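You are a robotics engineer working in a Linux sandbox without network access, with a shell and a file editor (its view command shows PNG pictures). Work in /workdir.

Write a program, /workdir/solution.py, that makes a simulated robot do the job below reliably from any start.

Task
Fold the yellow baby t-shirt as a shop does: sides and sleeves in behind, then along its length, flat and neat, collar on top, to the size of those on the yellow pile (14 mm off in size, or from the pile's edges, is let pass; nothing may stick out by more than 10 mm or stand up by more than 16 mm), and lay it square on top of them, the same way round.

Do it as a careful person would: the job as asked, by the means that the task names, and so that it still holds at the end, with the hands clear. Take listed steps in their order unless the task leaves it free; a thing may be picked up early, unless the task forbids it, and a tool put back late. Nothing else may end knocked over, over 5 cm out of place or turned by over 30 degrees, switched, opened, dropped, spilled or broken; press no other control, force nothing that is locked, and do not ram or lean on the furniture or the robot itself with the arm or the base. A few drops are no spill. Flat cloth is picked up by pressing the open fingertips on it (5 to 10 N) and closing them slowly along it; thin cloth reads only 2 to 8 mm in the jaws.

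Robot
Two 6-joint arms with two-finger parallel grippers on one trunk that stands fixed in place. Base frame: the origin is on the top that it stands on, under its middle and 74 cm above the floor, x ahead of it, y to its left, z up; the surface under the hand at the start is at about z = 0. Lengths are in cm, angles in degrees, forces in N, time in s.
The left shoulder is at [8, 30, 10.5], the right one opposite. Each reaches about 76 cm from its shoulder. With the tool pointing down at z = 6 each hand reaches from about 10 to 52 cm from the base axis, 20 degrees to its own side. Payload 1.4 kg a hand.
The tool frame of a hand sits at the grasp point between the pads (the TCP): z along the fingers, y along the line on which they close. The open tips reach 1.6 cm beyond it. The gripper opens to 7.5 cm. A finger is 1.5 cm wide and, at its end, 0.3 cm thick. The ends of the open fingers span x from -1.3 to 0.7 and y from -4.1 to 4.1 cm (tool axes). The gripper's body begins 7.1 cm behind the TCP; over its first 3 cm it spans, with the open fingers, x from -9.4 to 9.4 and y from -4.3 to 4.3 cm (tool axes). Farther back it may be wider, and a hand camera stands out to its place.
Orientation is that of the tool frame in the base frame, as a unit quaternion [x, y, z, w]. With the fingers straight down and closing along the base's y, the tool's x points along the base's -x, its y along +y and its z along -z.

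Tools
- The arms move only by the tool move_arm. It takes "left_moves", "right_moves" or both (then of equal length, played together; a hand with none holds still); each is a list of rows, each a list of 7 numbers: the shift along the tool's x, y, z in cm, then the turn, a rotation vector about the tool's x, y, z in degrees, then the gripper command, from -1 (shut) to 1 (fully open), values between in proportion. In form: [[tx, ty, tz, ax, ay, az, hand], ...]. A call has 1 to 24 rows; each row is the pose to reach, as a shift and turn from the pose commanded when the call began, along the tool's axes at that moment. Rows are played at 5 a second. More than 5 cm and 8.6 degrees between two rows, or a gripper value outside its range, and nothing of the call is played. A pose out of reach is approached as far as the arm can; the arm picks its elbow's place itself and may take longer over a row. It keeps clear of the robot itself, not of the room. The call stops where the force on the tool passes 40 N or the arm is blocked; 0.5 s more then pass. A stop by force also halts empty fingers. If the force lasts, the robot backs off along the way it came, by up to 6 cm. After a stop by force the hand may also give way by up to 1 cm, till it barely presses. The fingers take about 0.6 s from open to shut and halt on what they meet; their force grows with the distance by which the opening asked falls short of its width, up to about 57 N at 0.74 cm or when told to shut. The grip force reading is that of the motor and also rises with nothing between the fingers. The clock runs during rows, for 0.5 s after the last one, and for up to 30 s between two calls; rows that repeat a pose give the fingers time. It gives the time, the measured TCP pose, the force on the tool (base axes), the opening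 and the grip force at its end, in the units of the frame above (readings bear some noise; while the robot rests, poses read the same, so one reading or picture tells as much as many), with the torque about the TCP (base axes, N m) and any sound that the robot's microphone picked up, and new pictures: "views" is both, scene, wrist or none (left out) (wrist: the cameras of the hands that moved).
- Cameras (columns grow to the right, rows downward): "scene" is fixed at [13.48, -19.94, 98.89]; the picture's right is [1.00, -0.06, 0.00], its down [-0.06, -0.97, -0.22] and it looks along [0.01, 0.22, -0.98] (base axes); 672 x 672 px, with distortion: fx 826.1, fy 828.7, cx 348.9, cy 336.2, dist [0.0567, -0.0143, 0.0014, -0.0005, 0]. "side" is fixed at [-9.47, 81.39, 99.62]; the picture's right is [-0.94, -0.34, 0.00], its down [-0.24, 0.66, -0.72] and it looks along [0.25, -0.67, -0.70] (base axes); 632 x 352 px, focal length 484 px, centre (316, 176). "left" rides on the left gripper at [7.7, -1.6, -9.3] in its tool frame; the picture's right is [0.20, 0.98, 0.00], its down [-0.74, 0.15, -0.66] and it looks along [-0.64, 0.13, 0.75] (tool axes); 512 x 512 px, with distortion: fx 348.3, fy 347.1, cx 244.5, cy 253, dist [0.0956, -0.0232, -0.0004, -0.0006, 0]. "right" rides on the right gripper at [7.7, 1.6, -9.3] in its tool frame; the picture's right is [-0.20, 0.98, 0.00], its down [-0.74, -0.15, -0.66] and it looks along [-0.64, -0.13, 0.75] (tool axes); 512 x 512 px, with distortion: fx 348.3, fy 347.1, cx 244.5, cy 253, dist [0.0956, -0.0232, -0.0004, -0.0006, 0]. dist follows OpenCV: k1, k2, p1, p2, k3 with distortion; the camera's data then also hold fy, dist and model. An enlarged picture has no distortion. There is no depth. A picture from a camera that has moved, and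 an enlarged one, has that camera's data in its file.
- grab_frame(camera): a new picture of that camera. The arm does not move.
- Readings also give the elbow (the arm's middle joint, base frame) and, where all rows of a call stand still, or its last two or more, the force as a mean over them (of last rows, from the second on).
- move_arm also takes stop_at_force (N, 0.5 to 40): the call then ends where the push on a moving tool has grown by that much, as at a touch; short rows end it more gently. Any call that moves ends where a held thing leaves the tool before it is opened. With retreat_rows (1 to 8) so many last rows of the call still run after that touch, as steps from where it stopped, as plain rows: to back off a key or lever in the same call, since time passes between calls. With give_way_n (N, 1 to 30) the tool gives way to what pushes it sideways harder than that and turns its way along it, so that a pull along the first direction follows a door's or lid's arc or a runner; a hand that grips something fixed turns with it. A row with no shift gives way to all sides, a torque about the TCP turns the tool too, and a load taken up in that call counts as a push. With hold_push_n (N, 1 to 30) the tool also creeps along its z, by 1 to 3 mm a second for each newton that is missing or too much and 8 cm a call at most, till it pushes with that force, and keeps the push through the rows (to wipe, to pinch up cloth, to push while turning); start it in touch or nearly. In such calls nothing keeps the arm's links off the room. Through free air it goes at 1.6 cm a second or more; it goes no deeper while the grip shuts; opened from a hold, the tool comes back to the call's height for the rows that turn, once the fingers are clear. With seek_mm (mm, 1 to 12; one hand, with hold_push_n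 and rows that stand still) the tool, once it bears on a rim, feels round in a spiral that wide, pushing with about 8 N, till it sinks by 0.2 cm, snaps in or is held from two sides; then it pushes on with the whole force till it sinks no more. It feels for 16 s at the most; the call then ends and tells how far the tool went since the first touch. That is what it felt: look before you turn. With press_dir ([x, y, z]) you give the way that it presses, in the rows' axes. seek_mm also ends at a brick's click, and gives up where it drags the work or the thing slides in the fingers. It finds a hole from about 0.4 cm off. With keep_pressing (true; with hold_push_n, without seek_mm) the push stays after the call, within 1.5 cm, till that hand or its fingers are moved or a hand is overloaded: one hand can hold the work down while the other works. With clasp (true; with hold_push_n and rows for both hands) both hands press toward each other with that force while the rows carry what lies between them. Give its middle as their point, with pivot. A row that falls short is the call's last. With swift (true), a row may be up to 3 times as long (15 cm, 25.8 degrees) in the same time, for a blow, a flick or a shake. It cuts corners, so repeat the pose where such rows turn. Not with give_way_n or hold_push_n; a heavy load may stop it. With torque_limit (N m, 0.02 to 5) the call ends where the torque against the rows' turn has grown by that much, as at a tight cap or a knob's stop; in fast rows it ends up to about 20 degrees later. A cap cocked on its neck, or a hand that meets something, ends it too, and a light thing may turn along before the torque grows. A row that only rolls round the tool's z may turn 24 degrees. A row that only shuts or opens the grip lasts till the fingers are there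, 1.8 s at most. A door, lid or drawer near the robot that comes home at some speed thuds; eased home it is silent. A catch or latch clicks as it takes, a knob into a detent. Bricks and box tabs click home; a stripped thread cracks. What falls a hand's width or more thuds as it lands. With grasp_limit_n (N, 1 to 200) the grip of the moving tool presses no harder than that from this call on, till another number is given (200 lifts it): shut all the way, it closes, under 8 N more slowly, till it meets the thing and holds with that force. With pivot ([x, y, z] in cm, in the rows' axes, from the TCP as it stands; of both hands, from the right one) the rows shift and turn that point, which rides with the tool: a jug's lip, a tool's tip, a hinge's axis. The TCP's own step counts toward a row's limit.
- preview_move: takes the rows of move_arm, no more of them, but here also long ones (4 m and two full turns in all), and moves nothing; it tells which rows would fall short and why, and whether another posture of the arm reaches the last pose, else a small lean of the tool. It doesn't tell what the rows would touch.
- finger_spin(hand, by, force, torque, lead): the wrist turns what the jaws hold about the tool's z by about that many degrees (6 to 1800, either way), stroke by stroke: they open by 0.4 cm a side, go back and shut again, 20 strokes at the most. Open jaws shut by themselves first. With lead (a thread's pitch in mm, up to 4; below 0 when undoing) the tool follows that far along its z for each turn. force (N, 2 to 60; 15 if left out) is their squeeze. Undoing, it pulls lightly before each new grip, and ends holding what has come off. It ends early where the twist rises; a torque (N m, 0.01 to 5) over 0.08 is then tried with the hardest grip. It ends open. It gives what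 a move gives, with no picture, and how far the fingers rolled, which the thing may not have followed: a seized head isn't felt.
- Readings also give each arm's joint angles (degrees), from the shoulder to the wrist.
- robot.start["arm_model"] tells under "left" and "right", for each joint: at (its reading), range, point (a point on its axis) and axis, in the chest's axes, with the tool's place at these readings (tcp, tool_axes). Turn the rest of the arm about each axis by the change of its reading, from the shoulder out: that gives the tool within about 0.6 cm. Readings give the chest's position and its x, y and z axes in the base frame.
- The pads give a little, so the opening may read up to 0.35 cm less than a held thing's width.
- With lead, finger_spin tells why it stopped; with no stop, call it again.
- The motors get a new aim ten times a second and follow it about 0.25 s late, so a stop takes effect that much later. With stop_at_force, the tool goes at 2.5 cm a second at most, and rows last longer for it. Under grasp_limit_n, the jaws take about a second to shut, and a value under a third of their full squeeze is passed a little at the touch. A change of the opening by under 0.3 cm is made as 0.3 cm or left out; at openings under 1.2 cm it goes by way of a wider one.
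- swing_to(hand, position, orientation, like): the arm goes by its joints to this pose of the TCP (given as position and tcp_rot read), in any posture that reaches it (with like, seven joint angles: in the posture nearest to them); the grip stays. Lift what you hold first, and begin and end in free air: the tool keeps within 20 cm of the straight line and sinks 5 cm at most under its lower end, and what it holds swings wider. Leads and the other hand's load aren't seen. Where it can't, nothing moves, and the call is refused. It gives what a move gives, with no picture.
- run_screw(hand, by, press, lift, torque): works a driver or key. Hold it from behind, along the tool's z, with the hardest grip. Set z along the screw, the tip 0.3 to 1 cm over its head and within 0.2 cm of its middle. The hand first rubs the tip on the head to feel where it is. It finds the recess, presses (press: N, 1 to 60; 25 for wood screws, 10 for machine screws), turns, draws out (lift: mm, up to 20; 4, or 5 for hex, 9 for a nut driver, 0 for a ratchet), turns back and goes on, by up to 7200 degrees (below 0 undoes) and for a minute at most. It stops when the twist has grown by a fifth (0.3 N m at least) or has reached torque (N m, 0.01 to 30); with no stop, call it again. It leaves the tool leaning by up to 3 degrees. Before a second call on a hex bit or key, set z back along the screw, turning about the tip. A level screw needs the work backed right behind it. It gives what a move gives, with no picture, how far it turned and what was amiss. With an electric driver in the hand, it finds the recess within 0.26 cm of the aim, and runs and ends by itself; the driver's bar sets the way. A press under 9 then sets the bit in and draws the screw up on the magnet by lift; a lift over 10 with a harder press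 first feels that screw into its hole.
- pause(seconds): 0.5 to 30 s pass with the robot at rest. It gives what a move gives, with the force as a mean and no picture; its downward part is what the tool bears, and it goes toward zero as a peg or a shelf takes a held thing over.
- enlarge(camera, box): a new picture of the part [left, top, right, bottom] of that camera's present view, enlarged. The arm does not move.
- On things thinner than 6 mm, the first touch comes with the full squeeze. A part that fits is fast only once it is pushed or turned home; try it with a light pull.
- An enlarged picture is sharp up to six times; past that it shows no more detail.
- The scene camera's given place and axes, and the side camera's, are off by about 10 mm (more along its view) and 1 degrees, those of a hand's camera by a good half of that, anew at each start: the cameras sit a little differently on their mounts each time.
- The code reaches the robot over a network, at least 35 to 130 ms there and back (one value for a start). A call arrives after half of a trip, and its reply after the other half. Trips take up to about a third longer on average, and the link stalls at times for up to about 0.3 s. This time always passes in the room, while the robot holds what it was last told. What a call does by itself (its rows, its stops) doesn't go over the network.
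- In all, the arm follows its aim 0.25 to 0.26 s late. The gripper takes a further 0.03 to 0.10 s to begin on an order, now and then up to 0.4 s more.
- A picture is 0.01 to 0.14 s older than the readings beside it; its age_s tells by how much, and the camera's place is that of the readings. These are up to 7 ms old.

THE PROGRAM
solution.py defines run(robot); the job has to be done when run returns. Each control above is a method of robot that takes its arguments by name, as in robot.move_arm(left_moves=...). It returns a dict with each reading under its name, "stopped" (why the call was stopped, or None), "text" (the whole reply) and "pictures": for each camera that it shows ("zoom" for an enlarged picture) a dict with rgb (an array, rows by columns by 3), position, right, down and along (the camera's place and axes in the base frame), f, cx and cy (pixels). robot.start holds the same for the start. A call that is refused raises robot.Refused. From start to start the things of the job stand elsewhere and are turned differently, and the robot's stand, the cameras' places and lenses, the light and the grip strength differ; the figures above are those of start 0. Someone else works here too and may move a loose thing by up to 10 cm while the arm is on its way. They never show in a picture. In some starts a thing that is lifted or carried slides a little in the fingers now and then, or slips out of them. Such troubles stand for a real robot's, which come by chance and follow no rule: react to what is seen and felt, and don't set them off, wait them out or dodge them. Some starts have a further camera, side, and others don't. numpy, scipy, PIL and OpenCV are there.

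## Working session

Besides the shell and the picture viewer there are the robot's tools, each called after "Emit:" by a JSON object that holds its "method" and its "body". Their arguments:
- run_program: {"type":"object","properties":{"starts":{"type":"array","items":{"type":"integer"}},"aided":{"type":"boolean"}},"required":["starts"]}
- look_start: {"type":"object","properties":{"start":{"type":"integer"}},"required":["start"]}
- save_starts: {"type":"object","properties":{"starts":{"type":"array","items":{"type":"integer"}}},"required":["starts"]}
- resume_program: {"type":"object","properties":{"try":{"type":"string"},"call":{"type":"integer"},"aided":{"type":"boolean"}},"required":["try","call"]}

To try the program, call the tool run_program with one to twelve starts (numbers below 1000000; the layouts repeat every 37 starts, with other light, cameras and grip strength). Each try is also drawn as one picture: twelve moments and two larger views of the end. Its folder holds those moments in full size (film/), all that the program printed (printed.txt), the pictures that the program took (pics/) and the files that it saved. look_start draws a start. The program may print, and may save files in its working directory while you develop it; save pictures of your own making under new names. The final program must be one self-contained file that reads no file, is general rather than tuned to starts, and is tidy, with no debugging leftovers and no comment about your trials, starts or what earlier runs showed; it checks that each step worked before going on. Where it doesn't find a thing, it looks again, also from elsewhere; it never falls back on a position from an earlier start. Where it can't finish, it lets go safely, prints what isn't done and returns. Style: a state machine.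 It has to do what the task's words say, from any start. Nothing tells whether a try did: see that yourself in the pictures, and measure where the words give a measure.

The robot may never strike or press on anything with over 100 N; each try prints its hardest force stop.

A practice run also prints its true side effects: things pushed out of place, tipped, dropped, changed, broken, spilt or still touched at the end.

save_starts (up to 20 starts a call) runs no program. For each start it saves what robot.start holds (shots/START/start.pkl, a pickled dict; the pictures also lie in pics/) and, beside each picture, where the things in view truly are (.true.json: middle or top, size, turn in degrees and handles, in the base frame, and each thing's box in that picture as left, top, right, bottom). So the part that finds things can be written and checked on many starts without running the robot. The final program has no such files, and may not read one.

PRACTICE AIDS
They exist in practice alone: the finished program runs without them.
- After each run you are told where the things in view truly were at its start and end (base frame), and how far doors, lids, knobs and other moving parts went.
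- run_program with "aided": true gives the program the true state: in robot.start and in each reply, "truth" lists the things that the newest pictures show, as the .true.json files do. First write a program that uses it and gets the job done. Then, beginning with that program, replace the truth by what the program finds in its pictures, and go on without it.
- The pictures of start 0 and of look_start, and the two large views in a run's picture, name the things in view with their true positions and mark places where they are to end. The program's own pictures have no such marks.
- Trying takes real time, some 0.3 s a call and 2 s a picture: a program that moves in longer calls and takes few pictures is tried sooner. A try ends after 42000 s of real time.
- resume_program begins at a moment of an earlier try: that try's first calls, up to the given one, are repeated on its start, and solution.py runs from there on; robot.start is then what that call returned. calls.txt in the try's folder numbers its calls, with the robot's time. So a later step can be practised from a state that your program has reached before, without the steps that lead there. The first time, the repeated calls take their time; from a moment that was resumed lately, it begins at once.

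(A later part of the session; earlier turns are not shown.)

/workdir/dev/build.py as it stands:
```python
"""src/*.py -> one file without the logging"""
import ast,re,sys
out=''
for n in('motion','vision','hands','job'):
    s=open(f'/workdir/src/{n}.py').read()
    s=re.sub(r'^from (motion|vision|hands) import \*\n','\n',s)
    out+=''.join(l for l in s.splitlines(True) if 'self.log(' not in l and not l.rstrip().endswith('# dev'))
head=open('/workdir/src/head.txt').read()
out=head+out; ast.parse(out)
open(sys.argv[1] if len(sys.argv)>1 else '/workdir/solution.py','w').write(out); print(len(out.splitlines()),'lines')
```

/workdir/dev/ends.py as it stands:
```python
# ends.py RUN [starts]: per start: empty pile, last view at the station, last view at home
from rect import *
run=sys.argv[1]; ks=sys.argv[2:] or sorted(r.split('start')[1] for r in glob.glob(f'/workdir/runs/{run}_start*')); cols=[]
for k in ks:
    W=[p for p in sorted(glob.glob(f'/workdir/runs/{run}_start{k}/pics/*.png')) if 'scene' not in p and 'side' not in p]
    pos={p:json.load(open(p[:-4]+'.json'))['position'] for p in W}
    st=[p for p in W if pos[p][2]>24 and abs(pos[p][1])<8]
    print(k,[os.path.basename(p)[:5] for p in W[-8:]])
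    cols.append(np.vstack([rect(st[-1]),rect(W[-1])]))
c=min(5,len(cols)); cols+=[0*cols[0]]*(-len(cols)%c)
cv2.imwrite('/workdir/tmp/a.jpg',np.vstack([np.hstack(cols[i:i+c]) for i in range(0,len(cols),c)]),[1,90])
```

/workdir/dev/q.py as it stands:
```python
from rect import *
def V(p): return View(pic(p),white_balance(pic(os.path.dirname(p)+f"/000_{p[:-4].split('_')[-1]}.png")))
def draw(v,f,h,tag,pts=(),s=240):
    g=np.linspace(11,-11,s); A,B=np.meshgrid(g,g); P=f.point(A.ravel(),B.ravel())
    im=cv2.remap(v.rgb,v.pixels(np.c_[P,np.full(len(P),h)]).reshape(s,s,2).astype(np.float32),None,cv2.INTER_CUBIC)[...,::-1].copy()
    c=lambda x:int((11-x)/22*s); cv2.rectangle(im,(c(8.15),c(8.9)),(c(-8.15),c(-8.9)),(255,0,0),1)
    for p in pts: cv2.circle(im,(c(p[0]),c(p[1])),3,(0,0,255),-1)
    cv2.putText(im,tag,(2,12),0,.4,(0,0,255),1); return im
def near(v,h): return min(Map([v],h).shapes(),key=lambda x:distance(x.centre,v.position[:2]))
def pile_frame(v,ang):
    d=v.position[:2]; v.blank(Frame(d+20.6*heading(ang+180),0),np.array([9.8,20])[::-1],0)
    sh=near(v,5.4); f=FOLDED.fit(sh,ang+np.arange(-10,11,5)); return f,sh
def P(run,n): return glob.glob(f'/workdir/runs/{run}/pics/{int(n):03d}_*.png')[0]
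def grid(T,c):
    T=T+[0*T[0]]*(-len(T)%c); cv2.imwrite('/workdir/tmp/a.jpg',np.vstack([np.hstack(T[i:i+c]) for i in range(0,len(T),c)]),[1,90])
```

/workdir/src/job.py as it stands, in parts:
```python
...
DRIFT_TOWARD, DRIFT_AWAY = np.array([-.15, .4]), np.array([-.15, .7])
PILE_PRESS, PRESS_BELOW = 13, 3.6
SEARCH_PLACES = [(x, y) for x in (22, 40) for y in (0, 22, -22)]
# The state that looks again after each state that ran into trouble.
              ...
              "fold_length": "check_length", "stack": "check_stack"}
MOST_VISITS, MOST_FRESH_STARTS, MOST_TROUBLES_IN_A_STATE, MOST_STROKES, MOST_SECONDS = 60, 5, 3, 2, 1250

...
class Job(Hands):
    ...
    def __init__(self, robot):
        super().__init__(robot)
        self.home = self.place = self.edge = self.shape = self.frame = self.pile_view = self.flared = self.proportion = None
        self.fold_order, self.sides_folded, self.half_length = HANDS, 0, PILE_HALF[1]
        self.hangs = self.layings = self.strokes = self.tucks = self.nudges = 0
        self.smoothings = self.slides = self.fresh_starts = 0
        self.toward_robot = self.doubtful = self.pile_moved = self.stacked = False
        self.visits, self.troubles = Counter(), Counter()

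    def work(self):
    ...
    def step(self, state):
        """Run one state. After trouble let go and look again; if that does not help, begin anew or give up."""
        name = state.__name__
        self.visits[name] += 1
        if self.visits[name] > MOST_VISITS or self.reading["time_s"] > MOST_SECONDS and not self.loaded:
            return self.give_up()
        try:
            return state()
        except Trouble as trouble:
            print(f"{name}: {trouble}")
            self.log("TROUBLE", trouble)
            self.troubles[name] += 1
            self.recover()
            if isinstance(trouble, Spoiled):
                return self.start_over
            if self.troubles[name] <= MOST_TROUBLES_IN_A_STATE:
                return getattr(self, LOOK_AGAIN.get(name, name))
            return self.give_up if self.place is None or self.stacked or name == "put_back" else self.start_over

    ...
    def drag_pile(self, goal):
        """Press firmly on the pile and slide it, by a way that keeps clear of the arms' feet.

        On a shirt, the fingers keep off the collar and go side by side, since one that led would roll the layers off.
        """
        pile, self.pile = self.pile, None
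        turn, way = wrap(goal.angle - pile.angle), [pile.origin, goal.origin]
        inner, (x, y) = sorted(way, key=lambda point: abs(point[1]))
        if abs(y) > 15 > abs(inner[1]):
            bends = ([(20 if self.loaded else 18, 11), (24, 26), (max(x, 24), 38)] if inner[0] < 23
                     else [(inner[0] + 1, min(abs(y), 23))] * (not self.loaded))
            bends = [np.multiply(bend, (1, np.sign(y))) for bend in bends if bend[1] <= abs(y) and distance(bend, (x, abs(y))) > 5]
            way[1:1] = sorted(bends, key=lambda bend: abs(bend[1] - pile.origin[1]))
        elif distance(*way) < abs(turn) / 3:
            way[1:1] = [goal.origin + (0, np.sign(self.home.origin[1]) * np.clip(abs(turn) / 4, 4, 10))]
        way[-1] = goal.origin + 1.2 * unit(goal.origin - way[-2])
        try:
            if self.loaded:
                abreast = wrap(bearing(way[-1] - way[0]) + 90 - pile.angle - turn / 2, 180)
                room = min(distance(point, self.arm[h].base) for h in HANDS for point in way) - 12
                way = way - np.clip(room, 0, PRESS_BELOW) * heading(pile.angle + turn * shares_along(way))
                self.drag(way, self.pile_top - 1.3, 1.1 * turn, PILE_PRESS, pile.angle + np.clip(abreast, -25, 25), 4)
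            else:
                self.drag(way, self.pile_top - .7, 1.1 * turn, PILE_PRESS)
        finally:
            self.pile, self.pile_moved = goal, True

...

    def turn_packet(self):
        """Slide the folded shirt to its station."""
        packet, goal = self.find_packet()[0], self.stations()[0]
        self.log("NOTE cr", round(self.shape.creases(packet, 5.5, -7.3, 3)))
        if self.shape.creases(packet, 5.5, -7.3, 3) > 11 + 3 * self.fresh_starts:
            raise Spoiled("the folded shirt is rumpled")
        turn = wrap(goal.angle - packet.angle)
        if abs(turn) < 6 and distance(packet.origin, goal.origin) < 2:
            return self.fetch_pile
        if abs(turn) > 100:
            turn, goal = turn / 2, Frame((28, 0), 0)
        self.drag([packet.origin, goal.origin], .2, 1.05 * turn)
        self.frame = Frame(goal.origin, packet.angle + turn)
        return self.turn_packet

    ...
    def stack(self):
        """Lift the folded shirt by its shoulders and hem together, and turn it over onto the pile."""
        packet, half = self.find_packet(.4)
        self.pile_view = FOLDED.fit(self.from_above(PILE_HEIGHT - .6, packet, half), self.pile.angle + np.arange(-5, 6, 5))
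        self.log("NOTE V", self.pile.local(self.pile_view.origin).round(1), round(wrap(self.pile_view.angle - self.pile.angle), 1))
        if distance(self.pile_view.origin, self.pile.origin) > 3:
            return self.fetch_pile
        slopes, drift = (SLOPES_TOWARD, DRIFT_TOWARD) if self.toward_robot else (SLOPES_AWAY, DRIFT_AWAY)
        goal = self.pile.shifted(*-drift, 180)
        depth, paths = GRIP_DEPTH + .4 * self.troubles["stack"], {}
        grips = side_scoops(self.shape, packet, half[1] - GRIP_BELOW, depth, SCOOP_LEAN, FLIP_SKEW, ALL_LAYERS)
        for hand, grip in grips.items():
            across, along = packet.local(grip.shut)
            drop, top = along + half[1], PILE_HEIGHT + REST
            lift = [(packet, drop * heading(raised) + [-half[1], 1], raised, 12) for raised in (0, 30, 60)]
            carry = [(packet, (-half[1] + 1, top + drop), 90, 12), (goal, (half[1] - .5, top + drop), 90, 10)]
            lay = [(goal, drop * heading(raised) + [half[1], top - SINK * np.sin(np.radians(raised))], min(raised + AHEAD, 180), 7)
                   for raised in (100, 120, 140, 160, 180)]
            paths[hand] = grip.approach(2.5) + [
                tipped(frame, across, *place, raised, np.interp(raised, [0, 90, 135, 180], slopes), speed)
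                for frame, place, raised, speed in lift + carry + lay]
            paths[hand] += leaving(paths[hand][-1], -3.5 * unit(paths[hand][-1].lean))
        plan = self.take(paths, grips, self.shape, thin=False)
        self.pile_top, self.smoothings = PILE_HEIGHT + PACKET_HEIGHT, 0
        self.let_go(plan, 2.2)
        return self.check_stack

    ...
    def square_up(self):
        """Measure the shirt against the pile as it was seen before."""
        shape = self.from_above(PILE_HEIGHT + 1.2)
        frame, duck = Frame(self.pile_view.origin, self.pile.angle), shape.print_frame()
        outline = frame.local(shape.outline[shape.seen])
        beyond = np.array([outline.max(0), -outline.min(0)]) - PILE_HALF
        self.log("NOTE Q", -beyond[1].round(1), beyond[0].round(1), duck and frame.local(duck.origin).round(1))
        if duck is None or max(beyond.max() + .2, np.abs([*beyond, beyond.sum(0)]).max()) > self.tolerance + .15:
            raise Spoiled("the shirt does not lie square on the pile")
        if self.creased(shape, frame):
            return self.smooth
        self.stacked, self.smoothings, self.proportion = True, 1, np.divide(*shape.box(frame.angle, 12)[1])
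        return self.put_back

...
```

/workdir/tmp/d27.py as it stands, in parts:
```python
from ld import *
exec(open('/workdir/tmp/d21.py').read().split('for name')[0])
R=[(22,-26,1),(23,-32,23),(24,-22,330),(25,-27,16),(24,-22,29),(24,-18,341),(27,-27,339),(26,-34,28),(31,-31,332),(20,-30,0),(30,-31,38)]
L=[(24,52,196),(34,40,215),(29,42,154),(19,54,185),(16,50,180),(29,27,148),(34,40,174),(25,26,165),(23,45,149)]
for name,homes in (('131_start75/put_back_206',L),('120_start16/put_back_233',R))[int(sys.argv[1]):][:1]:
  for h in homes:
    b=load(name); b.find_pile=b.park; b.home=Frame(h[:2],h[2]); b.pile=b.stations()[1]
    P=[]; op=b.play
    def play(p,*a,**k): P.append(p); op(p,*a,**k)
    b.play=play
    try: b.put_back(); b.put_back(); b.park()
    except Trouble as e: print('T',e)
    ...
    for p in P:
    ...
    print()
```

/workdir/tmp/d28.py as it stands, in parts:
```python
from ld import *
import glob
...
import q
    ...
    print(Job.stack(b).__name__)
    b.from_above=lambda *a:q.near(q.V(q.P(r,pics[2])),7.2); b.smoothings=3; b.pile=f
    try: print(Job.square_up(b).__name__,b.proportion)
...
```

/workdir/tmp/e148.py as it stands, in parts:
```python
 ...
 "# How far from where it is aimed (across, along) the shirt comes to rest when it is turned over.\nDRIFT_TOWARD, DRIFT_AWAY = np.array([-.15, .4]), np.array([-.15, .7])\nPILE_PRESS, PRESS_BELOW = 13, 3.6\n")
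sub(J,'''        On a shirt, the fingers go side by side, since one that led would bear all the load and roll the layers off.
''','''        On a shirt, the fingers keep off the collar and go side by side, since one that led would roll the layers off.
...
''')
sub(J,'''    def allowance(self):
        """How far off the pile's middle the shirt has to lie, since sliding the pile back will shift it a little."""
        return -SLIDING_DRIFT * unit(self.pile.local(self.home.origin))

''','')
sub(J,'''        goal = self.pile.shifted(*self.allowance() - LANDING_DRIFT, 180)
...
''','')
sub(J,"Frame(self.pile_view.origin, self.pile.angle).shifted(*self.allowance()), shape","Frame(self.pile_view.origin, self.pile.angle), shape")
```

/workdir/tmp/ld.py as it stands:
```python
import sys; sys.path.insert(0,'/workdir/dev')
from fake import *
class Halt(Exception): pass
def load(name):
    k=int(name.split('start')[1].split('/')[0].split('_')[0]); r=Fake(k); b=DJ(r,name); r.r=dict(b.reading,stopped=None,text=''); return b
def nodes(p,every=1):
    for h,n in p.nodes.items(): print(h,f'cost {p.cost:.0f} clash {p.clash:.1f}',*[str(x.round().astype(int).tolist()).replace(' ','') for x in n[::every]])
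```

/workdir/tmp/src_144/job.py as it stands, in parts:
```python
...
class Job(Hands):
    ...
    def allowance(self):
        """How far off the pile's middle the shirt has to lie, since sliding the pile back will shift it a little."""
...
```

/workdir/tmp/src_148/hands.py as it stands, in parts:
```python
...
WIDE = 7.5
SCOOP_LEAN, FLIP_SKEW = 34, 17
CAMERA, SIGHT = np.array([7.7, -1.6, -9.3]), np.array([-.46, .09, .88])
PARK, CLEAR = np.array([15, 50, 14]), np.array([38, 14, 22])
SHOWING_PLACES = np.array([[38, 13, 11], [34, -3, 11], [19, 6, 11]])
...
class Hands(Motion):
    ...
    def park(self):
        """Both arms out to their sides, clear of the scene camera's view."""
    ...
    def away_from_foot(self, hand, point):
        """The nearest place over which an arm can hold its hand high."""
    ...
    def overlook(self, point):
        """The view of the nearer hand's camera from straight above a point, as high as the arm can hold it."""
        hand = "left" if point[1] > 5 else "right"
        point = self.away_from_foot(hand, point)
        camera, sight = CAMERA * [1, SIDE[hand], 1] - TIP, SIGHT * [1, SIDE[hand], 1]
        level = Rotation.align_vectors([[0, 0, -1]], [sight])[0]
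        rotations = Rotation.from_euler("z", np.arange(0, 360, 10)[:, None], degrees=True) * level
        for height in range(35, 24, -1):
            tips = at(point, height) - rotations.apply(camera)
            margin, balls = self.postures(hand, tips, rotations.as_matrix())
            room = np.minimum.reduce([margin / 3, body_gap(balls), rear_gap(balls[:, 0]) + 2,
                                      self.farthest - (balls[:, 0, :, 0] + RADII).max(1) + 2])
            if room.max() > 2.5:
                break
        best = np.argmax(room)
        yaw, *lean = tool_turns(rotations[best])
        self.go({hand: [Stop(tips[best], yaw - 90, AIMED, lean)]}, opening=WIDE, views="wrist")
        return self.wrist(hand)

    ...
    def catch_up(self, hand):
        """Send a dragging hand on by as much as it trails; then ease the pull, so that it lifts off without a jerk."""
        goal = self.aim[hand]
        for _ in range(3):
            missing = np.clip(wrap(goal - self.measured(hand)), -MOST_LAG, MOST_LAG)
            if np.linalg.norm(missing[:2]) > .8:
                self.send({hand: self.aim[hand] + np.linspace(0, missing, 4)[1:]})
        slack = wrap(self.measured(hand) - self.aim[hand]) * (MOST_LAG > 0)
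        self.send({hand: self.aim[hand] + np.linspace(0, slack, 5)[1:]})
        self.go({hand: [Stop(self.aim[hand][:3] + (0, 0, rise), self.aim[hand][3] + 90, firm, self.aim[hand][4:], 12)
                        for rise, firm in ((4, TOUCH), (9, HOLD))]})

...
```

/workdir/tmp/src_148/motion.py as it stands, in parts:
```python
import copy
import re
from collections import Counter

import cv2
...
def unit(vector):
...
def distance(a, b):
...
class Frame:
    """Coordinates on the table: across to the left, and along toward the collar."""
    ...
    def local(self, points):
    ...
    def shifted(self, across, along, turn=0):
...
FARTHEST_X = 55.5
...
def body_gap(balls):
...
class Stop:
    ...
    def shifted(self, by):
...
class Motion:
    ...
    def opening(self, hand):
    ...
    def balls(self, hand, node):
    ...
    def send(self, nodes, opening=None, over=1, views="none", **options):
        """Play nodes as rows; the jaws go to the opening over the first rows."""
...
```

```bash
cd /workdir && python3 - <<'E'
import sys; sys.path.insert(0,'/workdir/dev'); from ed import *
sub(M,"import re\n","import re\nimport time\n")
sub(J,'''self.reading["time_s"] > MOST_SECONDS and''','''time.monotonic() > self.deadline and''')
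sub(J,"        self.visits, self.troubles = Counter(), Counter()\n","        self.visits, self.troubles, self.deadline = Counter(), Counter(), time.monotonic() + MOST_SECONDS\n")
sub(J,"60, 5, 3, 2, 1250","60, 5, 3, 2, 10200")
sub(J,"PILE_PRESS, PRESS_BELOW = 13, 3.6\n",'''# For sliding the pile with the shirt on it: how far below the shirt's middle the hand presses, and its opening.
SLIDE_TOWARD, SLIDE_AWAY = (0, WIDE), (3.6, 4)
PILE_PRESS, SLIDING_DRIFT = 13, .4
''')
sub(J,"the fingers keep off the collar and go side by side, since one that led would roll the layers off.","the fingers go side by side, since one that led would bear all the load and roll the layers off.")
sub(J,'''                room = min(distance(point,''','''                below, opening = SLIDE_TOWARD if self.toward_robot else SLIDE_AWAY
                room = min(distance(point,''')
sub(J,"np.clip(room, 0, PRESS_BELOW)","np.clip(room, 0, below)")
sub(J,"np.clip(abreast, -25, 25), 4)","np.clip(abreast, -25, 25), opening)")
sub(J,'''    def turn_packet(self):''','''    def allowance(self):
        """How far off the pile's middle the shirt has to lie, since sliding the pile back will shift it a little."""
        return -SLIDING_DRIFT * unit(self.pile.local(self.home.origin)) * (1, 0)

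    def turn_packet(self):''')
sub(J,"self.pile.shifted(*-drift, 180)","self.pile.shifted(*self.allowance() - drift, 180)")
sub(J,"Frame(self.pile_view.origin, self.pile.angle), shape","Frame(self.pile_view.origin, self.pile.angle).shifted(*self.allowance()), shape")
sub(H,"        point = self.away_from_foot(hand, point)\n        camera","        point = self.away_from_foot(hand, np.minimum(point, (FARTHEST_LOOK, np.inf)))\n        camera")
sub(H,"CAMERA, SIGHT = np.array([7.7, -1.6, -9.3]), np.array([-.46, .09, .88])\n","CAMERA, SIGHT, FARTHEST_LOOK = np.array([7.7, -1.6, -9.3]), np.array([-.46, .09, .88]), 43\n")
sub(H,'''                self.send({hand: self.aim[hand] + np.linspace(0, missing, 4)[1:]})
''','''                nodes = self.aim[hand] + np.linspace(0, missing, 4)[1:]
                self.send({hand: nodes[[body_gap(self.balls(hand, node)) > -1.5 for node in nodes]]})
''')
E
cat > tmp/d30.py <<'E'
from ld import *
b=load('120_start16/put_back_233'); b.farthest=FARTHEST_X; b.wrist=lambda h:h; b.pile=Frame((25,-35),0)
for p in ((52,-10),(52,3),(55,8),(50,20),(50,-25),(60,0)):
    b.park()
    try: h=b.overlook(np.array(p,float)); print(p,b.aim[h].round())
    except Trouble as t: print(p,t)
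b.aim['right']=np.array([18,-27,5.8,66,0,0.]); m=b.measured; b.measured=lambda h:np.array([21,-23,7,66,0,0.]); b.pile=None
s=b.send; b.send=lambda n,**k:(print(n['right'][:,:2].round(1).tolist()),s(n,**k)); b.catch_up('right')
E
cd tmp/dry && export PYTHONPATH=$PYTHONPATH:/workdir/tmp; python3 ../d30.py; python3 ../d28.py | tail; python3 ../d27.py 0 | cut -c1-70 | head -4;  python3 ../d27.py 1 | head -3; cd /workdir; python3 dev/build.py && python3 dev/unused.py
```

```text
check_stack
the shirt does not lie square on the pile
24 52 196 5 -1.6 l 4 [  17.    1. -108.] [ 25.  34. -99.] 0.0 | l 5 [2
34 40 215 3 -1.2 l 3 [  17.    1. -115.] [ 28.  27. -96.] 0.0 | l 3 [ 
29 42 154 4 -1.5 l 3 [  17.    1. -101.] [  25.   27. -116.] 0.0 | l 4
19 54 185 5 -1.5 l 4 [  17.    1. -105.] [  25.   34. -102.] 0.0 | l 5
22 -26 1 12 -1.0 r 12 [36.  0. 65.] [ 18. -27.  66.] 0.0 | 
23 -32 23 12 -1.0 r 12 [36.  0. 65.] [ 19. -34.  90.] 0.0 | 
24 -22 330 9 -1.4 r 9 [36.  0. 70.] [ 20. -21.  37.] 0.0 | 
1983 lines
longest 137 []
Traceback (most recent call last):
  File "/workdir/tmp/dry/../d30.py", line 5, in <module>
    try: h=b.overlook(np.array(p,float)); print(p,b.aim[h].round())
           ~~~~~~~~~~^^^^^^^^^^^^^^^^^^^
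  File "/workdir/dev/j.py", line 58, in overlook
    v=super().overlook(p); s.n+=1; cv2.imwrite(f'p{s.n:02d}.jpg',v.rgb[...,::-1]); s.log('OVER',np.round(p),v.position.round(1)); return v
                                                                 ^^^^^
AttributeError: 'str' object has no attribute 'rgb'
Traceback (most recent call last):
  File "/workdir/tmp/dry/../d28.py", line 15, in <module>
    try: print(Job.inspect(b).__name__)
               ~~~~~~~~~~~^^^
  File "/workdir/src/job.py", line 621, in inspect
    widened = 2 * (half[0] - self.proportion * half[1])
                             ^^^^^^^^^^^^^^^
AttributeError: 'DJ' object has no attribute 'proportion'
```

```bash
cd /workdir && sed -i 's/h=b.overlook(np/h=Hands.overlook(b,np/' tmp/d30.py && sed -i 's/b.smoothings=3;/b.smoothings=3; b.proportion=.95;/' tmp/d28.py; cd tmp/dry && export PYTHONPATH=$PYTHONPATH:/workdir/tmp; python3 ../d30.py; python3 ../d28.py; grep "NOTE Q" log.txt | tail -4
```

```text
(52, -10) [ 43. -12.  20. -88.   4.  28.]
(52, 3) [ 43.   1.  18. -78.  -1.  28.]
(55, 8) [ 43.  10.  22. 448.   4. -28.]
(50, 20) [ 42.  22.  22. 468.  14. -25.]
(50, -25) [  42.  -26.   22. -118.   18.   22.]
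(60, 0) [ 43.  -2.  18. -78.  -1.  28.]
[[17.0, -28.3], [16.0, -29.7]]
[]
[]
[[17.2, -28.0], [18.5, -26.3], [19.8, -24.7], [21.0, -23.0]]
[[21.0, -23.0], [21.0, -23.0], [21.0, -23.0], [21.0, -23.0], [21.0, -23.0]]
check_stack
the shirt does not lie square on the pile
finish
check_stack
put_back 0.9388935000914936
the shirt has slipped on the pile
NOTE Q [-0.   0.3] [-0.  0.] [-1.1 -4.8]
```

```bash
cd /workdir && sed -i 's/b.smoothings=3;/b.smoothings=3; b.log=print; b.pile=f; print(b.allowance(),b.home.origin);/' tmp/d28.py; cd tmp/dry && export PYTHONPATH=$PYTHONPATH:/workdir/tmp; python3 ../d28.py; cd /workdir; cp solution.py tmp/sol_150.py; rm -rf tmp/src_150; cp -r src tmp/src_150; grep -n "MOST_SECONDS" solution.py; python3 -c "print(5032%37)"
```

```text
check_stack
[0.39909569 0.        ] [23.28505229 52.41079675]
NOTE Q [-1.3  0.5] [-0.4 -0.2] [-0.5 -5. ]
the shirt does not lie square on the pile
NOTE I [17.2 16.7]
NOTE cr 0.4
finish
check_stack
[0.36867199 0.        ] [ 23.39672013 -32.2998355 ]
NOTE Q [-0.   0.3] [-0.  0.] [-1.1 -4.8]
NOTE cr 0.6
put_back 0.9388935000914936
NOTE I [18.1 16.8]
the shirt has slipped on the pile
1364:MOST_VISITS, MOST_FRESH_STARTS, MOST_TROUBLES_IN_A_STATE, MOST_STROKES, MOST_SECONDS = 60, 5, 3, 2, 10200
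1415:        self.visits, self.troubles, self.deadline = Counter(), Counter(), time.monotonic() + MOST_SECONDS
0
```

Emit:
{"method": "run_program", "body": {"starts": [5034,5039,5042,5045,5049,5050,5054,5057,5058,5065]}}

```text
start 5034: the program ran to its end; ended at 1120 s after 382 calls; force stops 0; side effects: none; picture: runs/150_start5034/film.png
truly, at the start (base frame, cm): yellow baby t-shirt middle [17.6, 3.3, 1.7], its own corners (two of the hem, then the upper outer ends) [[20.8, 6.2, 0.2], [16.8, 5.5, 0.2], [20.2, -6.5, 0.2], [10.6, 6.1, 1.2]], the middle of its top edge [20.0, 11.7, 0.3], 35% lying open; folded baby t-shirt middle [23.2, -32.2, 5.0], turned -67.0 degrees; folded baby t-shirt middle [23.6, -32.5, 3.0], turned -66.0 degrees; folded baby t-shirt middle [23.9, -31.6, 1.0], turned -68.0 degrees; camomile sample pack middle [24.5, 54.5, 1.2], turned -88.0 degrees; rose sample pack middle [15.0, 54.5, 1.2], turned -95.0 degrees; aloe sample pack middle [5.5, 54.5, 1.2], turned -86.0 degrees
truly, at the end (base frame, cm): yellow baby t-shirt middle [22.8, -32.3, 7.2], its own corners (two of the hem, then the upper outer ends) [[28.2, -29.3, 7.0], [30.8, -32.2, 6.6], [25.6, -28.0, 6.9], [23.0, -30.6, 7.3]], the middle of its top edge [30.6, -29.8, 7.0], 27% lying open; folded baby t-shirt middle [23.6, -32.1, 5.0], turned -60.0 degrees; folded baby t-shirt middle [24.0, -32.7, 3.0], turned -59.0 degrees; folded baby t-shirt middle [24.2, -31.6, 1.0], turned -62.0 degrees
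truly, parts that move: teal sample box inner wall turns from 90 (shut) to 0 (open) degrees: -0 at the start, -0 to -0 on the way, -0 at the end; teal sample box wall top turns from 90 (shut) to 0 (open) degrees: -0 at the start, -0 to -0 on the way, -0 at the end; teal sample box front wall turns from 90 (shut) to 0 (open) degrees: -0 at the start, -0 to -0 on the way, -0 at the end; teal sample box left front ear turns from 90 (shut) to 0 (open) degrees: -0 at the start, -0 to -0 on the way, -0 at the end; teal sample box right front ear turns from 90 (shut) to 0 (open) degrees: -0 at the start, -0 to -0 on the way, -0 at the end; teal sample box left side turns from 90 (shut) to 0 (open) degrees: 0 at the start, 0 to 0 on the way, 0 at the end; teal sample box right side turns from 90 (shut) to 0 (open) degrees: 0 at the start, 0 to 0 on the way, 0 at the end
turn_packet: the folded shirt is rumpled

start 5039: the program ran to its end; ended at 714 s after 256 calls; force stops 0; side effects: none; picture: runs/150_start5039/film.png
truly, at the start (base frame, cm): yellow baby t-shirt middle [26.4, 19.8, 1.7], its own corners (two of the hem, then the upper outer ends) [[25.0, 15.7, 0.2], [28.2, 18.3, 0.2], [19.3, 27.1, 0.2], [33.9, 20.8, 1.2]], the middle of its top edge [28.5, 11.3, 0.3], 35% lying open; aloe sample pack middle [34.5, -34.5, 1.2], turned 94.0 degrees; rose sample pack middle [25.0, -34.5, 1.2], turned 85.0 degrees; teal sample box inner wall middle [25.0, -48.2, 0.2], turned to -0.0 degrees (shut 90.0, open 0.0); camomile sample pack middle [15.5, -34.5, 1.2], turned 92.0 degrees; teal sample box wall top middle [25.0, -50.9, 0.2], turned to -0.0 degrees (shut 90.0, open 0.0); teal sample box front wall middle [25.0, -53.7, 0.2], turned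 to -0.0 degrees (shut 90.0, open 0.0); teal sample box left side middle [37.6, -64.8, 0.2], turned to 0.0 degrees (shut 90.0, open 0.0); teal sample box right front ear middle [12.4, -53.6, 0.2], turned to -0.0 degrees (shut 90.0, open 0.0); teal sample box middle [25.0, -64.8, 0.2], turned -180.0 degrees
truly, at the end (base frame, cm): yellow baby t-shirt middle [20.3, 50.5, 7.3], its own corners (two of the hem, then the upper outer ends) [[16.4, 48.9, 6.6], [13.7, 52.7, 7.2], [16.6, 46.1, 7.0], [14.8, 52.1, 7.6]], the middle of its top edge [11.3, 49.8, 6.2], 28% lying open; aloe sample pack middle [34.5, -34.5, 1.2], turned 94.0 degrees; rose sample pack middle [25.0, -34.5, 1.2], turned 85.0 degrees; camomile sample pack middle [15.5, -34.5, 1.2], turned 92.0 degrees; teal sample box inner wall middle [25.0, -48.2, 0.2], turned to -0.0 degrees (shut 90.0, open 0.0)
truly, parts that move: teal sample box inner wall turns from 90 (shut) to 0 (open) degrees: -0 at the start, -0 to -0 on the way, -0 at the end; teal sample box wall top turns from 90 (shut) to 0 (open) degrees: -0 at the start, -0 to -0 on the way, -0 at the end; teal sample box front wall turns from 90 (shut) to 0 (open) degrees: -0 at the start, -0 to -0 on the way, -0 at the end; teal sample box left side turns from 90 (shut) to 0 (open) degrees: 0 at the start, 0 to 0 on the way, 0 at the end; teal sample box right front ear turns from 90 (shut) to 0 (open) degrees: -0 at the start, -0 to -0 on the way, -0 at the end; teal sample box right side turns from 90 (shut) to 0 (open) degrees: 0 at the start, 0 to 0 on the way, 0 at the end; teal sample box right back ear turns from 90 (shut) to 0 (open) degrees: 0 at the start, 0 to 0 on the way, 0 at the end; teal sample box back wall turns from 90 (shut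) to 0 (open) degrees: -0 at the start, -0 to -0 on the way, -0 at the end

start 5042: the program ran to its end; ended at 616 s after 232 calls; force stops 0; side effects: none; picture: runs/150_start5042/film.png
truly, at the start (base frame, cm): yellow baby t-shirt middle [20.5, 4.6, 1.7], its own corners (two of the hem, then the upper outer ends) [[19.6, 0.4, 0.2], [22.5, 3.3, 0.2], [12.7, 11.1, 0.2], [27.9, 6.4, 1.2]], the middle of its top edge [23.5, -3.6, 0.3], 35% lying open; folded baby t-shirt middle [28.6, 26.8, 5.0], turned 58.0 degrees; folded baby t-shirt middle [28.9, 27.7, 3.0], turned 59.0 degrees; folded baby t-shirt middle [28.2, 27.3, 1.0], turned 57.0 degrees; aloe sample pack middle [34.5, -49.5, 1.2], turned 94.0 degrees; rose sample pack middle [25.0, -49.5, 1.2], turned 85.0 degrees; camomile sample pack middle [15.5, -49.5, 1.2], turned 92.0 degrees; teal sample box inner wall middle [25.0, -63.2, 0.2], turned to -0.0 degrees (shut 90.0, open 0.0); teal sample box left front ear middle [37.6, -68.6, 0.2], turned to -0.0 degrees (shut 90.0, open 0.0); teal sample box wall top middle [25.0, -65.9, 0.2], turned to -0.0 degrees (shut 90.0, open 0.0); teal sample box front wall middle [25.0, -68.7, 0.2], turned to -0.0 degrees (shut 90.0, open 0.0)
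truly, at the end (base frame, cm): yellow baby t-shirt middle [31.0, 25.7, 7.2], its own corners (two of the hem, then the upper outer ends) [[25.1, 26.0, 6.7], [28.3, 31.0, 6.6], [25.4, 24.9, 7.0], [29.5, 29.9, 7.8]], the middle of its top edge [23.9, 31.2, 6.2], 28% lying open; folded baby t-shirt middle [30.2, 26.1, 5.0], turned 65.0 degrees; folded baby t-shirt middle [30.4, 27.3, 3.0], turned 66.0 degrees; folded baby t-shirt middle [29.6, 26.7, 1.0], turned 64.0 degrees; aloe sample pack middle [34.5, -49.5, 1.2], turned 94.0 degrees; rose sample pack middle [25.0, -49.5, 1.2], turned 85.0 degrees
truly, parts that move: teal sample box inner wall turns from 90 (shut) to 0 (open) degrees: -0 at the start, -0 to -0 on the way, -0 at the end; teal sample box left front ear turns from 90 (shut) to 0 (open) degrees: -0 at the start, -0 to -0 on the way, -0 at the end; teal sample box wall top turns from 90 (shut) to 0 (open) degrees: -0 at the start, -0 to -0 on the way, -0 at the end; teal sample box front wall turns from 90 (shut) to 0 (open) degrees: -0 at the start, -0 to -0 on the way, -0 at the end; teal sample box right front ear turns from 90 (shut) to 0 (open) degrees: -0 at the start, -0 to -0 on the way, -0 at the end; teal sample box right side turns from 90 (shut) to 0 (open) degrees: 0 at the start, 0 to 0 on the way, 0 at the end; teal sample box left side turns from 90 (shut) to 0 (open) degrees: 0 at the start, 0 to 0 on the way, 0 at the end; teal sample box right back ear turns from 90 (shut) to 0 (open) degrees: 0 at the start, 0 to 0 on the way, 0 at the end

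start 5045: the program ran to its end; ended at 733 s after 280 calls; force stops 0; side effects: none; picture: runs/150_start5045/film.png
truly, at the start (base frame, cm): yellow baby t-shirt middle [27.5, 9.8, 1.7], its own corners (two of the hem, then the upper outer ends) [[25.1, 6.2, 0.2], [28.9, 7.9, 0.2], [22.5, 18.7, 0.2], [35.0, 8.9, 1.2]], the middle of its top edge [27.3, 1.1, 0.3], 35% lying open; aloe sample pack middle [34.5, -39.5, 1.2], turned 94.0 degrees; rose sample pack middle [25.0, -39.5, 1.2], turned 85.0 degrees; folded baby t-shirt middle [28.4, 50.5, 5.0], turned 76.0 degrees; folded baby t-shirt middle [28.4, 52.1, 3.0], turned 77.0 degrees; folded baby t-shirt middle [27.8, 51.7, 1.0], turned 74.0 degrees; camomile sample pack middle [15.5, -39.5, 1.2], turned 92.0 degrees
truly, at the end (base frame, cm): yellow baby t-shirt middle [28.3, 47.5, 7.1], its own corners (two of the hem, then the upper outer ends) [[22.2, 43.7, 6.4], [23.1, 53.3, 6.4], [24.3, 44.0, 7.4], [24.3, 49.5, 7.9]], the middle of its top edge [19.0, 49.9, 6.6], 30% lying open; aloe sample pack middle [34.5, -39.5, 1.2], turned 94.0 degrees; rose sample pack middle [25.0, -39.5, 1.2], turned 85.0 degrees; folded baby t-shirt middle [28.0, 47.3, 5.0], turned 84.0 degrees; camomile sample pack middle [15.5, -39.5, 1.2], turned 92.0 degrees; folded baby t-shirt middle [27.9, 48.5, 3.0], turned 85.0 degrees; folded baby t-shirt middle [27.2, 48.1, 1.0], turned 83.0 degrees
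truly, parts that move: teal sample box inner wall turns from 90 (shut) to 0 (open) degrees: -0 at the start, -0 to -0 on the way, -0 at the end; teal sample box wall top turns from 90 (shut) to 0 (open) degrees: -0 at the start, -0 to -0 on the way, -0 at the end; teal sample box front wall turns from 90 (shut) to 0 (open) degrees: -0 at the start, -0 to -0 on the way, -0 at the end; teal sample box right front ear turns from 90 (shut) to 0 (open) degrees: -0 at the start, -0 to -0 on the way, -0 at the end; teal sample box right side turns from 90 (shut) to 0 (open) degrees: 0 at the start, 0 to 0 on the way, 0 at the end; teal sample box right back ear turns from 90 (shut) to 0 (open) degrees: 0 at the start, 0 to 0 on the way, 0 at the end; teal sample box right lid wing turns from 90 (shut) to 0 (open) degrees: 0 at the start, 0 to 0 on the way, 0 at the end

start 5049: the program ran to its end; ended at 876 s after 322 calls; force stops 0; side effects: none; picture: runs/150_start5049/film.png
truly, at the start (base frame, cm): yellow baby t-shirt middle [17.0, -0.8, 1.7], its own corners (two of the hem, then the upper outer ends) [[19.2, 3.0, 0.2], [15.5, 1.0, 0.2], [22.5, -9.3, 0.2], [9.5, -0.3, 1.2]], the middle of its top edge [16.7, 8.0, 0.3], 35% lying open; folded baby t-shirt middle [31.4, -22.9, 5.0], turned -54.0 degrees; folded baby t-shirt middle [31.8, -23.6, 3.0], turned -53.0 degrees; folded baby t-shirt middle [31.9, -22.8, 1.0], turned -56.0 degrees; camomile sample pack middle [24.5, 54.5, 1.2], turned -88.0 degrees; aloe sample pack middle [5.5, 54.5, 1.2], turned -86.0 degrees
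truly, at the end (base frame, cm): yellow baby t-shirt middle [30.5, -23.3, 7.1], its own corners (two of the hem, then the upper outer ends) [[33.9, -17.5, 6.6], [38.1, -21.6, 6.9], [33.2, -19.2, 6.9], [35.1, -22.1, 7.9]], the middle of its top edge [38.0, -19.4, 6.4], 28% lying open; folded baby t-shirt middle [31.4, -23.3, 5.0], turned -55.0 degrees; folded baby t-shirt middle [31.8, -23.9, 3.0], turned -54.0 degrees; folded baby t-shirt middle [32.0, -23.1, 1.0], turned -57.0 degrees
truly, parts that move: teal sample box inner wall turns from 90 (shut) to 0 (open) degrees: -0 at the start, -0 to -0 on the way, -0 at the end; teal sample box wall top turns from 90 (shut) to 0 (open) degrees: -0 at the start, -0 to -0 on the way, -0 at the end; teal sample box front wall turns from 90 (shut) to 0 (open) degrees: -0 at the start, -0 to -0 on the way, -0 at the end; teal sample box left front ear turns from 90 (shut) to 0 (open) degrees: -0 at the start, -0 to -0 on the way, -0 at the end; teal sample box right front ear turns from 90 (shut) to 0 (open) degrees: -0 at the start, -0 to -0 on the way, -0 at the end; teal sample box left side turns from 90 (shut) to 0 (open) degrees: 0 at the start, 0 to 0 on the way, 0 at the end; teal sample box right side turns from 90 (shut) to 0 (open) degrees: 0 at the start, 0 to 0 on the way, 0 at the end

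start 5050: the program ran to its end; ended at 578 s after 222 calls; force stops 0; side effects: none; picture: runs/150_start5050/film.png
truly, at the start (base frame, cm): yellow baby t-shirt middle [27.8, 6.1, 1.7], its own corners (two of the hem, then the upper outer ends) [[26.2, 2.1, 0.2], [29.5, 4.4, 0.2], [21.4, 13.8, 0.2], [35.4, 6.5, 1.2]], the middle of its top edge [29.3, -2.6, 0.3], 35% lying open; folded baby t-shirt middle [25.7, 36.3, 5.0], turned 113.0 degrees; folded baby t-shirt middle [25.2, 36.6, 3.0], turned 114.0 degrees; folded baby t-shirt middle [25.0, 35.6, 1.0], turned 112.0 degrees; aloe sample pack middle [39.5, -49.5, 1.2], turned 94.0 degrees
truly, at the end (base frame, cm): yellow baby t-shirt middle [26.8, 35.1, 7.2], its own corners (two of the hem, then the upper outer ends) [[21.3, 31.1, 6.7], [20.3, 35.8, 7.0], [24.3, 31.6, 6.8], [22.4, 37.4, 7.6]], the middle of its top edge [18.3, 35.4, 6.3], 27% lying open; folded baby t-shirt middle [26.3, 34.8, 5.0], turned 93.0 degrees; folded baby t-shirt middle [25.9, 35.3, 3.0], turned 94.0 degrees; folded baby t-shirt middle [25.4, 34.8, 1.0], turned 91.0 degrees; aloe sample pack middle [39.5, -49.5, 1.2], turned 94.0 degrees; rose sample pack middle [30.0, -49.5, 1.2], turned 85.0 degrees
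truly, parts that move: teal sample box inner wall turns from 90 (shut) to 0 (open) degrees: -0 at the start, -0 to -0 on the way, -0 at the end; teal sample box right front ear turns from 90 (shut) to 0 (open) degrees: -0 at the start, -0 to -0 on the way, -0 at the end; teal sample box wall top turns from 90 (shut) to 0 (open) degrees: -0 at the start, -0 to -0 on the way, -0 at the end; teal sample box front wall turns from 90 (shut) to 0 (open) degrees: -0 at the start, -0 to -0 on the way, -0 at the end; teal sample box right side turns from 90 (shut) to 0 (open) degrees: 0 at the start, 0 to 0 on the way, 0 at the end

start 5054: the program ran to its end; ended at 742 s after 271 calls; force stops 0; side effects: none; picture: runs/150_start5054/film.png
truly, at the start (base frame, cm): yellow baby t-shirt middle [24.3, -2.8, 1.7], its own corners (two of the hem, then the upper outer ends) [[23.6, -7.1, 0.2], [26.3, -4.0, 0.2], [16.2, 3.3, 0.2], [31.6, -0.7, 1.2]], the middle of its top edge [27.7, -10.9, 0.3], 35% lying open; folded baby t-shirt middle [30.1, 31.6, 5.0], turned 65.0 degrees; folded baby t-shirt middle [30.3, 32.9, 3.0], turned 66.0 degrees; folded baby t-shirt middle [29.6, 32.4, 1.0], turned 63.0 degrees; aloe sample pack middle [34.5, -54.5, 1.2], turned 94.0 degrees; rose sample pack middle [25.0, -54.5, 1.2], turned 85.0 degrees; camomile sample pack middle [15.5, -54.5, 1.2], turned 92.0 degrees; teal sample box inner wall middle [25.0, -68.2, 0.2], turned to -0.0 degrees (shut 90.0, open 0.0)
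truly, at the end (base frame, cm): yellow baby t-shirt middle [31.2, 29.5, 7.0], its own corners (two of the hem, then the upper outer ends) [[24.4, 28.5, 6.9], [27.4, 33.1, 7.1], [26.1, 27.0, 7.4], [28.0, 33.6, 7.4]], the middle of its top edge [23.0, 34.5, 6.2], 29% lying open; folded baby t-shirt middle [30.4, 30.4, 5.0], turned 64.0 degrees; folded baby t-shirt middle [30.6, 31.5, 3.0], turned 65.0 degrees; folded baby t-shirt middle [29.8, 31.0, 1.0], turned 63.0 degrees
truly, parts that move: teal sample box inner wall turns from 90 (shut) to 0 (open) degrees: -0 at the start, -0 to -0 on the way, -0 at the end; teal sample box right front ear turns from 90 (shut) to 0 (open) degrees: -0 at the start, -0 to -0 on the way, -0 at the end; teal sample box wall top turns from 90 (shut) to 0 (open) degrees: -0 at the start, -0 to -0 on the way, -0 at the end; teal sample box front wall turns from 90 (shut) to 0 (open) degrees: -0 at the start, -0 to -0 on the way, -0 at the end; teal sample box right side turns from 90 (shut) to 0 (open) degrees: 0 at the start, 0 to 0 on the way, 0 at the end; teal sample box left front ear turns from 90 (shut) to 0 (open) degrees: -0 at the start, -0 to -0 on the way, -0 at the end; teal sample box left side turns from 90 (shut) to 0 (open) degrees: 0 at the start, 0 to 0 on the way, 0 at the end

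start 5057: the program ran to its end; ended at 794 s after 302 calls; force stops 0; side effects: none; picture: runs/150_start5057/film.png
truly, at the start (base frame, cm): yellow baby t-shirt middle [33.2, 16.7, 1.7], its own corners (two of the hem, then the upper outer ends) [[30.5, 13.3, 0.2], [34.4, 14.7, 0.2], [29.0, 25.9, 0.2], [40.6, 15.1, 1.2]], the middle of its top edge [32.3, 8.0, 0.3], 35% lying open; aloe sample pack middle [39.5, -39.5, 1.2], turned 94.0 degrees; rose sample pack middle [30.0, -39.5, 1.2], turned 85.0 degrees; folded baby t-shirt middle [23.2, 44.7, 5.0], turned 59.0 degrees; camomile sample pack middle [20.5, -39.5, 1.2], turned 92.0 degrees; folded baby t-shirt middle [23.5, 45.6, 3.0], turned 60.0 degrees; folded baby t-shirt middle [22.7, 45.2, 1.0], turned 57.0 degrees; teal sample box inner wall middle [30.0, -53.2, 0.2], turned to -0.0 degrees (shut 90.0, open 0.0); teal sample box left side middle [42.6, -69.8, 0.2], turned to 0.0 degrees (shut 90.0, open 0.0); teal sample box middle [30.0, -69.8, 0.2], turned -180.0 degrees
truly, at the end (base frame, cm): yellow baby t-shirt middle [24.7, 42.7, 7.2], its own corners (two of the hem, then the upper outer ends) [[20.8, 43.0, 6.9], [23.1, 47.2, 6.7], [19.3, 40.4, 7.5], [23.4, 48.0, 7.8]], the middle of its top edge [21.6, 51.8, 6.2], 29% lying open; aloe sample pack middle [39.5, -39.5, 1.2], turned 94.0 degrees; folded baby t-shirt middle [22.6, 42.4, 5.0], turned 43.0 degrees; camomile sample pack middle [20.5, -39.5, 1.2], turned 92.0 degrees; folded baby t-shirt middle [23.2, 42.9, 3.0], turned 44.0 degrees; folded baby t-shirt middle [22.1, 43.2, 1.0], turned 41.0 degrees
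truly, parts that move: teal sample box inner wall turns from 90 (shut) to 0 (open) degrees: -0 at the start, -0 to -0 on the way, -0 at the end; teal sample box left side turns from 90 (shut) to 0 (open) degrees: 0 at the start, 0 to 0 on the way, 0 at the end; teal sample box right front ear turns from 90 (shut) to 0 (open) degrees: -0 at the start, -0 to -0 on the way, -0 at the end; teal sample box wall top turns from 90 (shut) to 0 (open) degrees: -0 at the start, -0 to -0 on the way, -0 at the end; teal sample box front wall turns from 90 (shut) to 0 (open) degrees: -0 at the start, -0 to -0 on the way, -0 at the end; teal sample box right side turns from 90 (shut) to 0 (open) degrees: 0 at the start, 0 to 0 on the way, 0 at the end; teal sample box left front ear turns from 90 (shut) to 0 (open) degrees: -0 at the start, -0 to -0 on the way, -0 at the end
stack: the fingers do not get hold of the cloth

start 5058: the program ran to its end; ended at 676 s after 246 calls; force stops 0; side effects: none; picture: runs/150_start5058/film.png
truly, at the start (base frame, cm): yellow baby t-shirt middle [17.4, -3.2, 1.7], its own corners (two of the hem, then the upper outer ends) [[19.2, 0.7, 0.2], [15.7, -1.6, 0.2], [23.7, -11.2, 0.2], [9.8, -3.4, 1.2]], the middle of its top edge [16.2, 5.4, 0.3], 34% lying open; folded baby t-shirt middle [27.4, -26.9, 5.0], turned -111.0 degrees; folded baby t-shirt middle [27.3, -28.5, 3.0], turned -110.0 degrees; folded baby t-shirt middle [28.0, -28.0, 1.0], turned -112.0 degrees; camomile sample pack middle [24.5, 54.5, 1.2], turned -88.0 degrees; rose sample pack middle [15.0, 54.5, 1.2], turned -95.0 degrees; aloe sample pack middle [5.5, 54.5, 1.2], turned -86.0 degrees
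truly, at the end (base frame, cm): yellow baby t-shirt middle [27.1, -25.8, 7.1], its own corners (two of the hem, then the upper outer ends) [[34.0, -24.7, 6.5], [31.6, -32.6, 6.4], [30.3, -24.3, 7.3], [32.5, -28.3, 6.6]], the middle of its top edge [35.7, -28.0, 6.2], 28% lying open; folded baby t-shirt middle [28.4, -25.6, 5.0], turned -100.0 degrees; folded baby t-shirt middle [28.4, -27.0, 3.0], turned -99.0 degrees; folded baby t-shirt middle [29.1, -26.6, 1.0], turned -102.0 degrees
truly, parts that move: teal sample box inner wall turns from 90 (shut) to 0 (open) degrees: -0 at the start, -0 to -0 on the way, -0 at the end; teal sample box wall top turns from 90 (shut) to 0 (open) degrees: -0 at the start, -0 to -0 on the way, -0 at the end; teal sample box front wall turns from 90 (shut) to 0 (open) degrees: -0 at the start, -0 to -0 on the way, -0 at the end; teal sample box right front ear turns from 90 (shut) to 0 (open) degrees: -0 at the start, -0 to -0 on the way, -0 at the end; teal sample box right side turns from 90 (shut) to 0 (open) degrees: 0 at the start, 0 to 0 on the way, 0 at the end; teal sample box left front ear turns from 90 (shut) to 0 (open) degrees: -0 at the start, -0 to -0 on the way, -0 at the end; teal sample box left side turns from 90 (shut) to 0 (open) degrees: 0 at the start, 0 to 0 on the way, 0 at the end

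start 5065: the program ran to its end; ended at 1890 s after 623 calls; force stops 0; side effects: none; picture: runs/150_start5065/film.png
truly, at the start (base frame, cm): yellow baby t-shirt middle [19.8, -1.3, 1.7], its own corners (two of the hem, then the upper outer ends) [[22.7, 1.9, 0.2], [18.7, 0.8, 0.2], [23.5, -10.8, 0.2], [12.5, 0.7, 1.2]], the middle of its top edge [21.2, 7.3, 0.3], 34% lying open; folded baby t-shirt middle [30.9, -31.1, 5.0], turned -118.0 degrees; folded baby t-shirt middle [30.6, -32.2, 3.0], turned -117.0 degrees; folded baby t-shirt middle [31.4, -31.8, 1.0], turned -120.0 degrees
truly, at the end (base frame, cm): yellow baby t-shirt middle [26.5, 0.0, 0.8], its own corners (two of the hem, then the upper outer ends) [[40.7, -11.7, 1.5], [40.4, 11.9, 1.0], [22.2, 19.1, 0.7], [21.9, -19.5, 0.1]], the middle of its top edge [28.4, -0.3, 1.1], 63% lying open; folded baby t-shirt middle [30.8, -30.0, 5.0], turned -117.0 degrees; folded baby t-shirt middle [30.5, -31.2, 3.0], turned -116.0 degrees; folded baby t-shirt middle [31.2, -30.8, 1.0], turned -119.0 degrees
truly, parts that move: teal sample box inner wall turns from 90 (shut) to 0 (open) degrees: -0 at the start, -0 to -0 on the way, -0 at the end; teal sample box front wall turns from 90 (shut) to 0 (open) degrees: -0 at the start, -0 to -0 on the way, -0 at the end; teal sample box right front ear turns from 90 (shut) to 0 (open) degrees: -0 at the start, -0 to -0 on the way, -0 at the end; teal sample box right side turns from 90 (shut) to 0 (open) degrees: 0 at the start, 0 to 0 on the way, 0 at the end; teal sample box left front ear turns from 90 (shut) to 0 (open) degrees: -0 at the start, -0 to -0 on the way, -0 at the end; teal sample box left side turns from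 90 (shut) to 0 (open) degrees: 0 at the start, 0 to 0 on the way, 0 at the end; teal sample box wall top turns from 90 (shut) to 0 (open) degrees: -0 at the start, -0 to -0 on the way, -0 at the end
turn_packet: the folded shirt is rumpled
square_up: the shirt does not lie square on the pile
spread: stopped in row 4 (right hand): the held thing left the tool; the commanded pose is now the measured one
Not done: the shirt does not lie folded and square on the pile.
```

```bash
cd /workdir; cmp solution.py tmp/sol_150.py && echo same; python3 - <<'E'
import sys; sys.path.insert(0,'dev'); from rel import rel
rel(5034,(22.8,-32.3),(30.6,-29.8),(23.6,-32.1),-60)
rel(5042,(31,25.7),(23.9,31.2),(30.2,26.1),65)
rel(5045,(28.3,47.5),(19,49.9),(28,47.3),84)
rel(5049,(30.5,-23.3),(38,-19.4),(31.4,-23.3),-55)
rel(5050,(26.8,35.1),(18.3,35.4),(26.3,34.8),93)
rel(5054,(31.2,29.5),(23,34.5),(30.4,30.4),64)
rel(5057,(24.7,42.7),(21.6,51.8),(22.6,42.4),43)
rel(5058,(27.1,-25.8),(35.7,-28),(28.4,-25.6),-100)
E
timeout 100 python3 dev/ends.py 150
```

```text
same
5034 mid [ 0.2 -0.8] neck [-1.5  7.2]
5042 mid [ 0.  -0.9] neck [-2.   7.9]
5045 mid [-0.2 -0.3] neck [-1.6  9.2]
5049 mid [ 0.5 -0.7] neck [-0.6  7.6]
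5050 mid [-0.3 -0.5] neck [-1.  8.]
5054 mid [ 0.5 -1.1] neck [-0.4  8.4]
5057 mid [-1.7 -1.2] neck [-5.7  7.6]
5058 mid [-0.4 -1.2] neck [-1.1  7.6]
5034 ['266_l', '266_r', '287_r', '296_l', '342_r', '359_r', '390_r', '407_r']
5039 ['182_l', '194_r', '196_r', '232_r', '253_r', '267_l', '276_l', '282_l']
5042 ['121_l', '121_r', '138_r', '147_l', '204_r', '206_r', '239_r', '255_l']
5045 ['162_l', '209_l', '232_r', '234_r', '266_r', '284_l', '294_l', '300_l']
5049 ['207_l', '207_r', '224_r', '233_l', '242_l', '296_r', '328_r', '342_r']
5050 ['103_l', '103_r', '125_r', '135_l', '145_l', '196_r', '229_r', '246_l']
5054 ['157_l', '157_r', '178_l', '187_l', '196_r', '248_r', '280_r', '294_l']
5057 ['206_r', '227_r', '261_r', '281_r', '302_l', '313_l', '322_l', '328_l']
5058 ['095_r', '114_l', '124_r', '186_r', '219_r', '240_r', '255_r', '273_r']
5065 ['602_l', '602_r', '613_l', '613_r', '625_l', '625_r', '636_l', '636_r']
```

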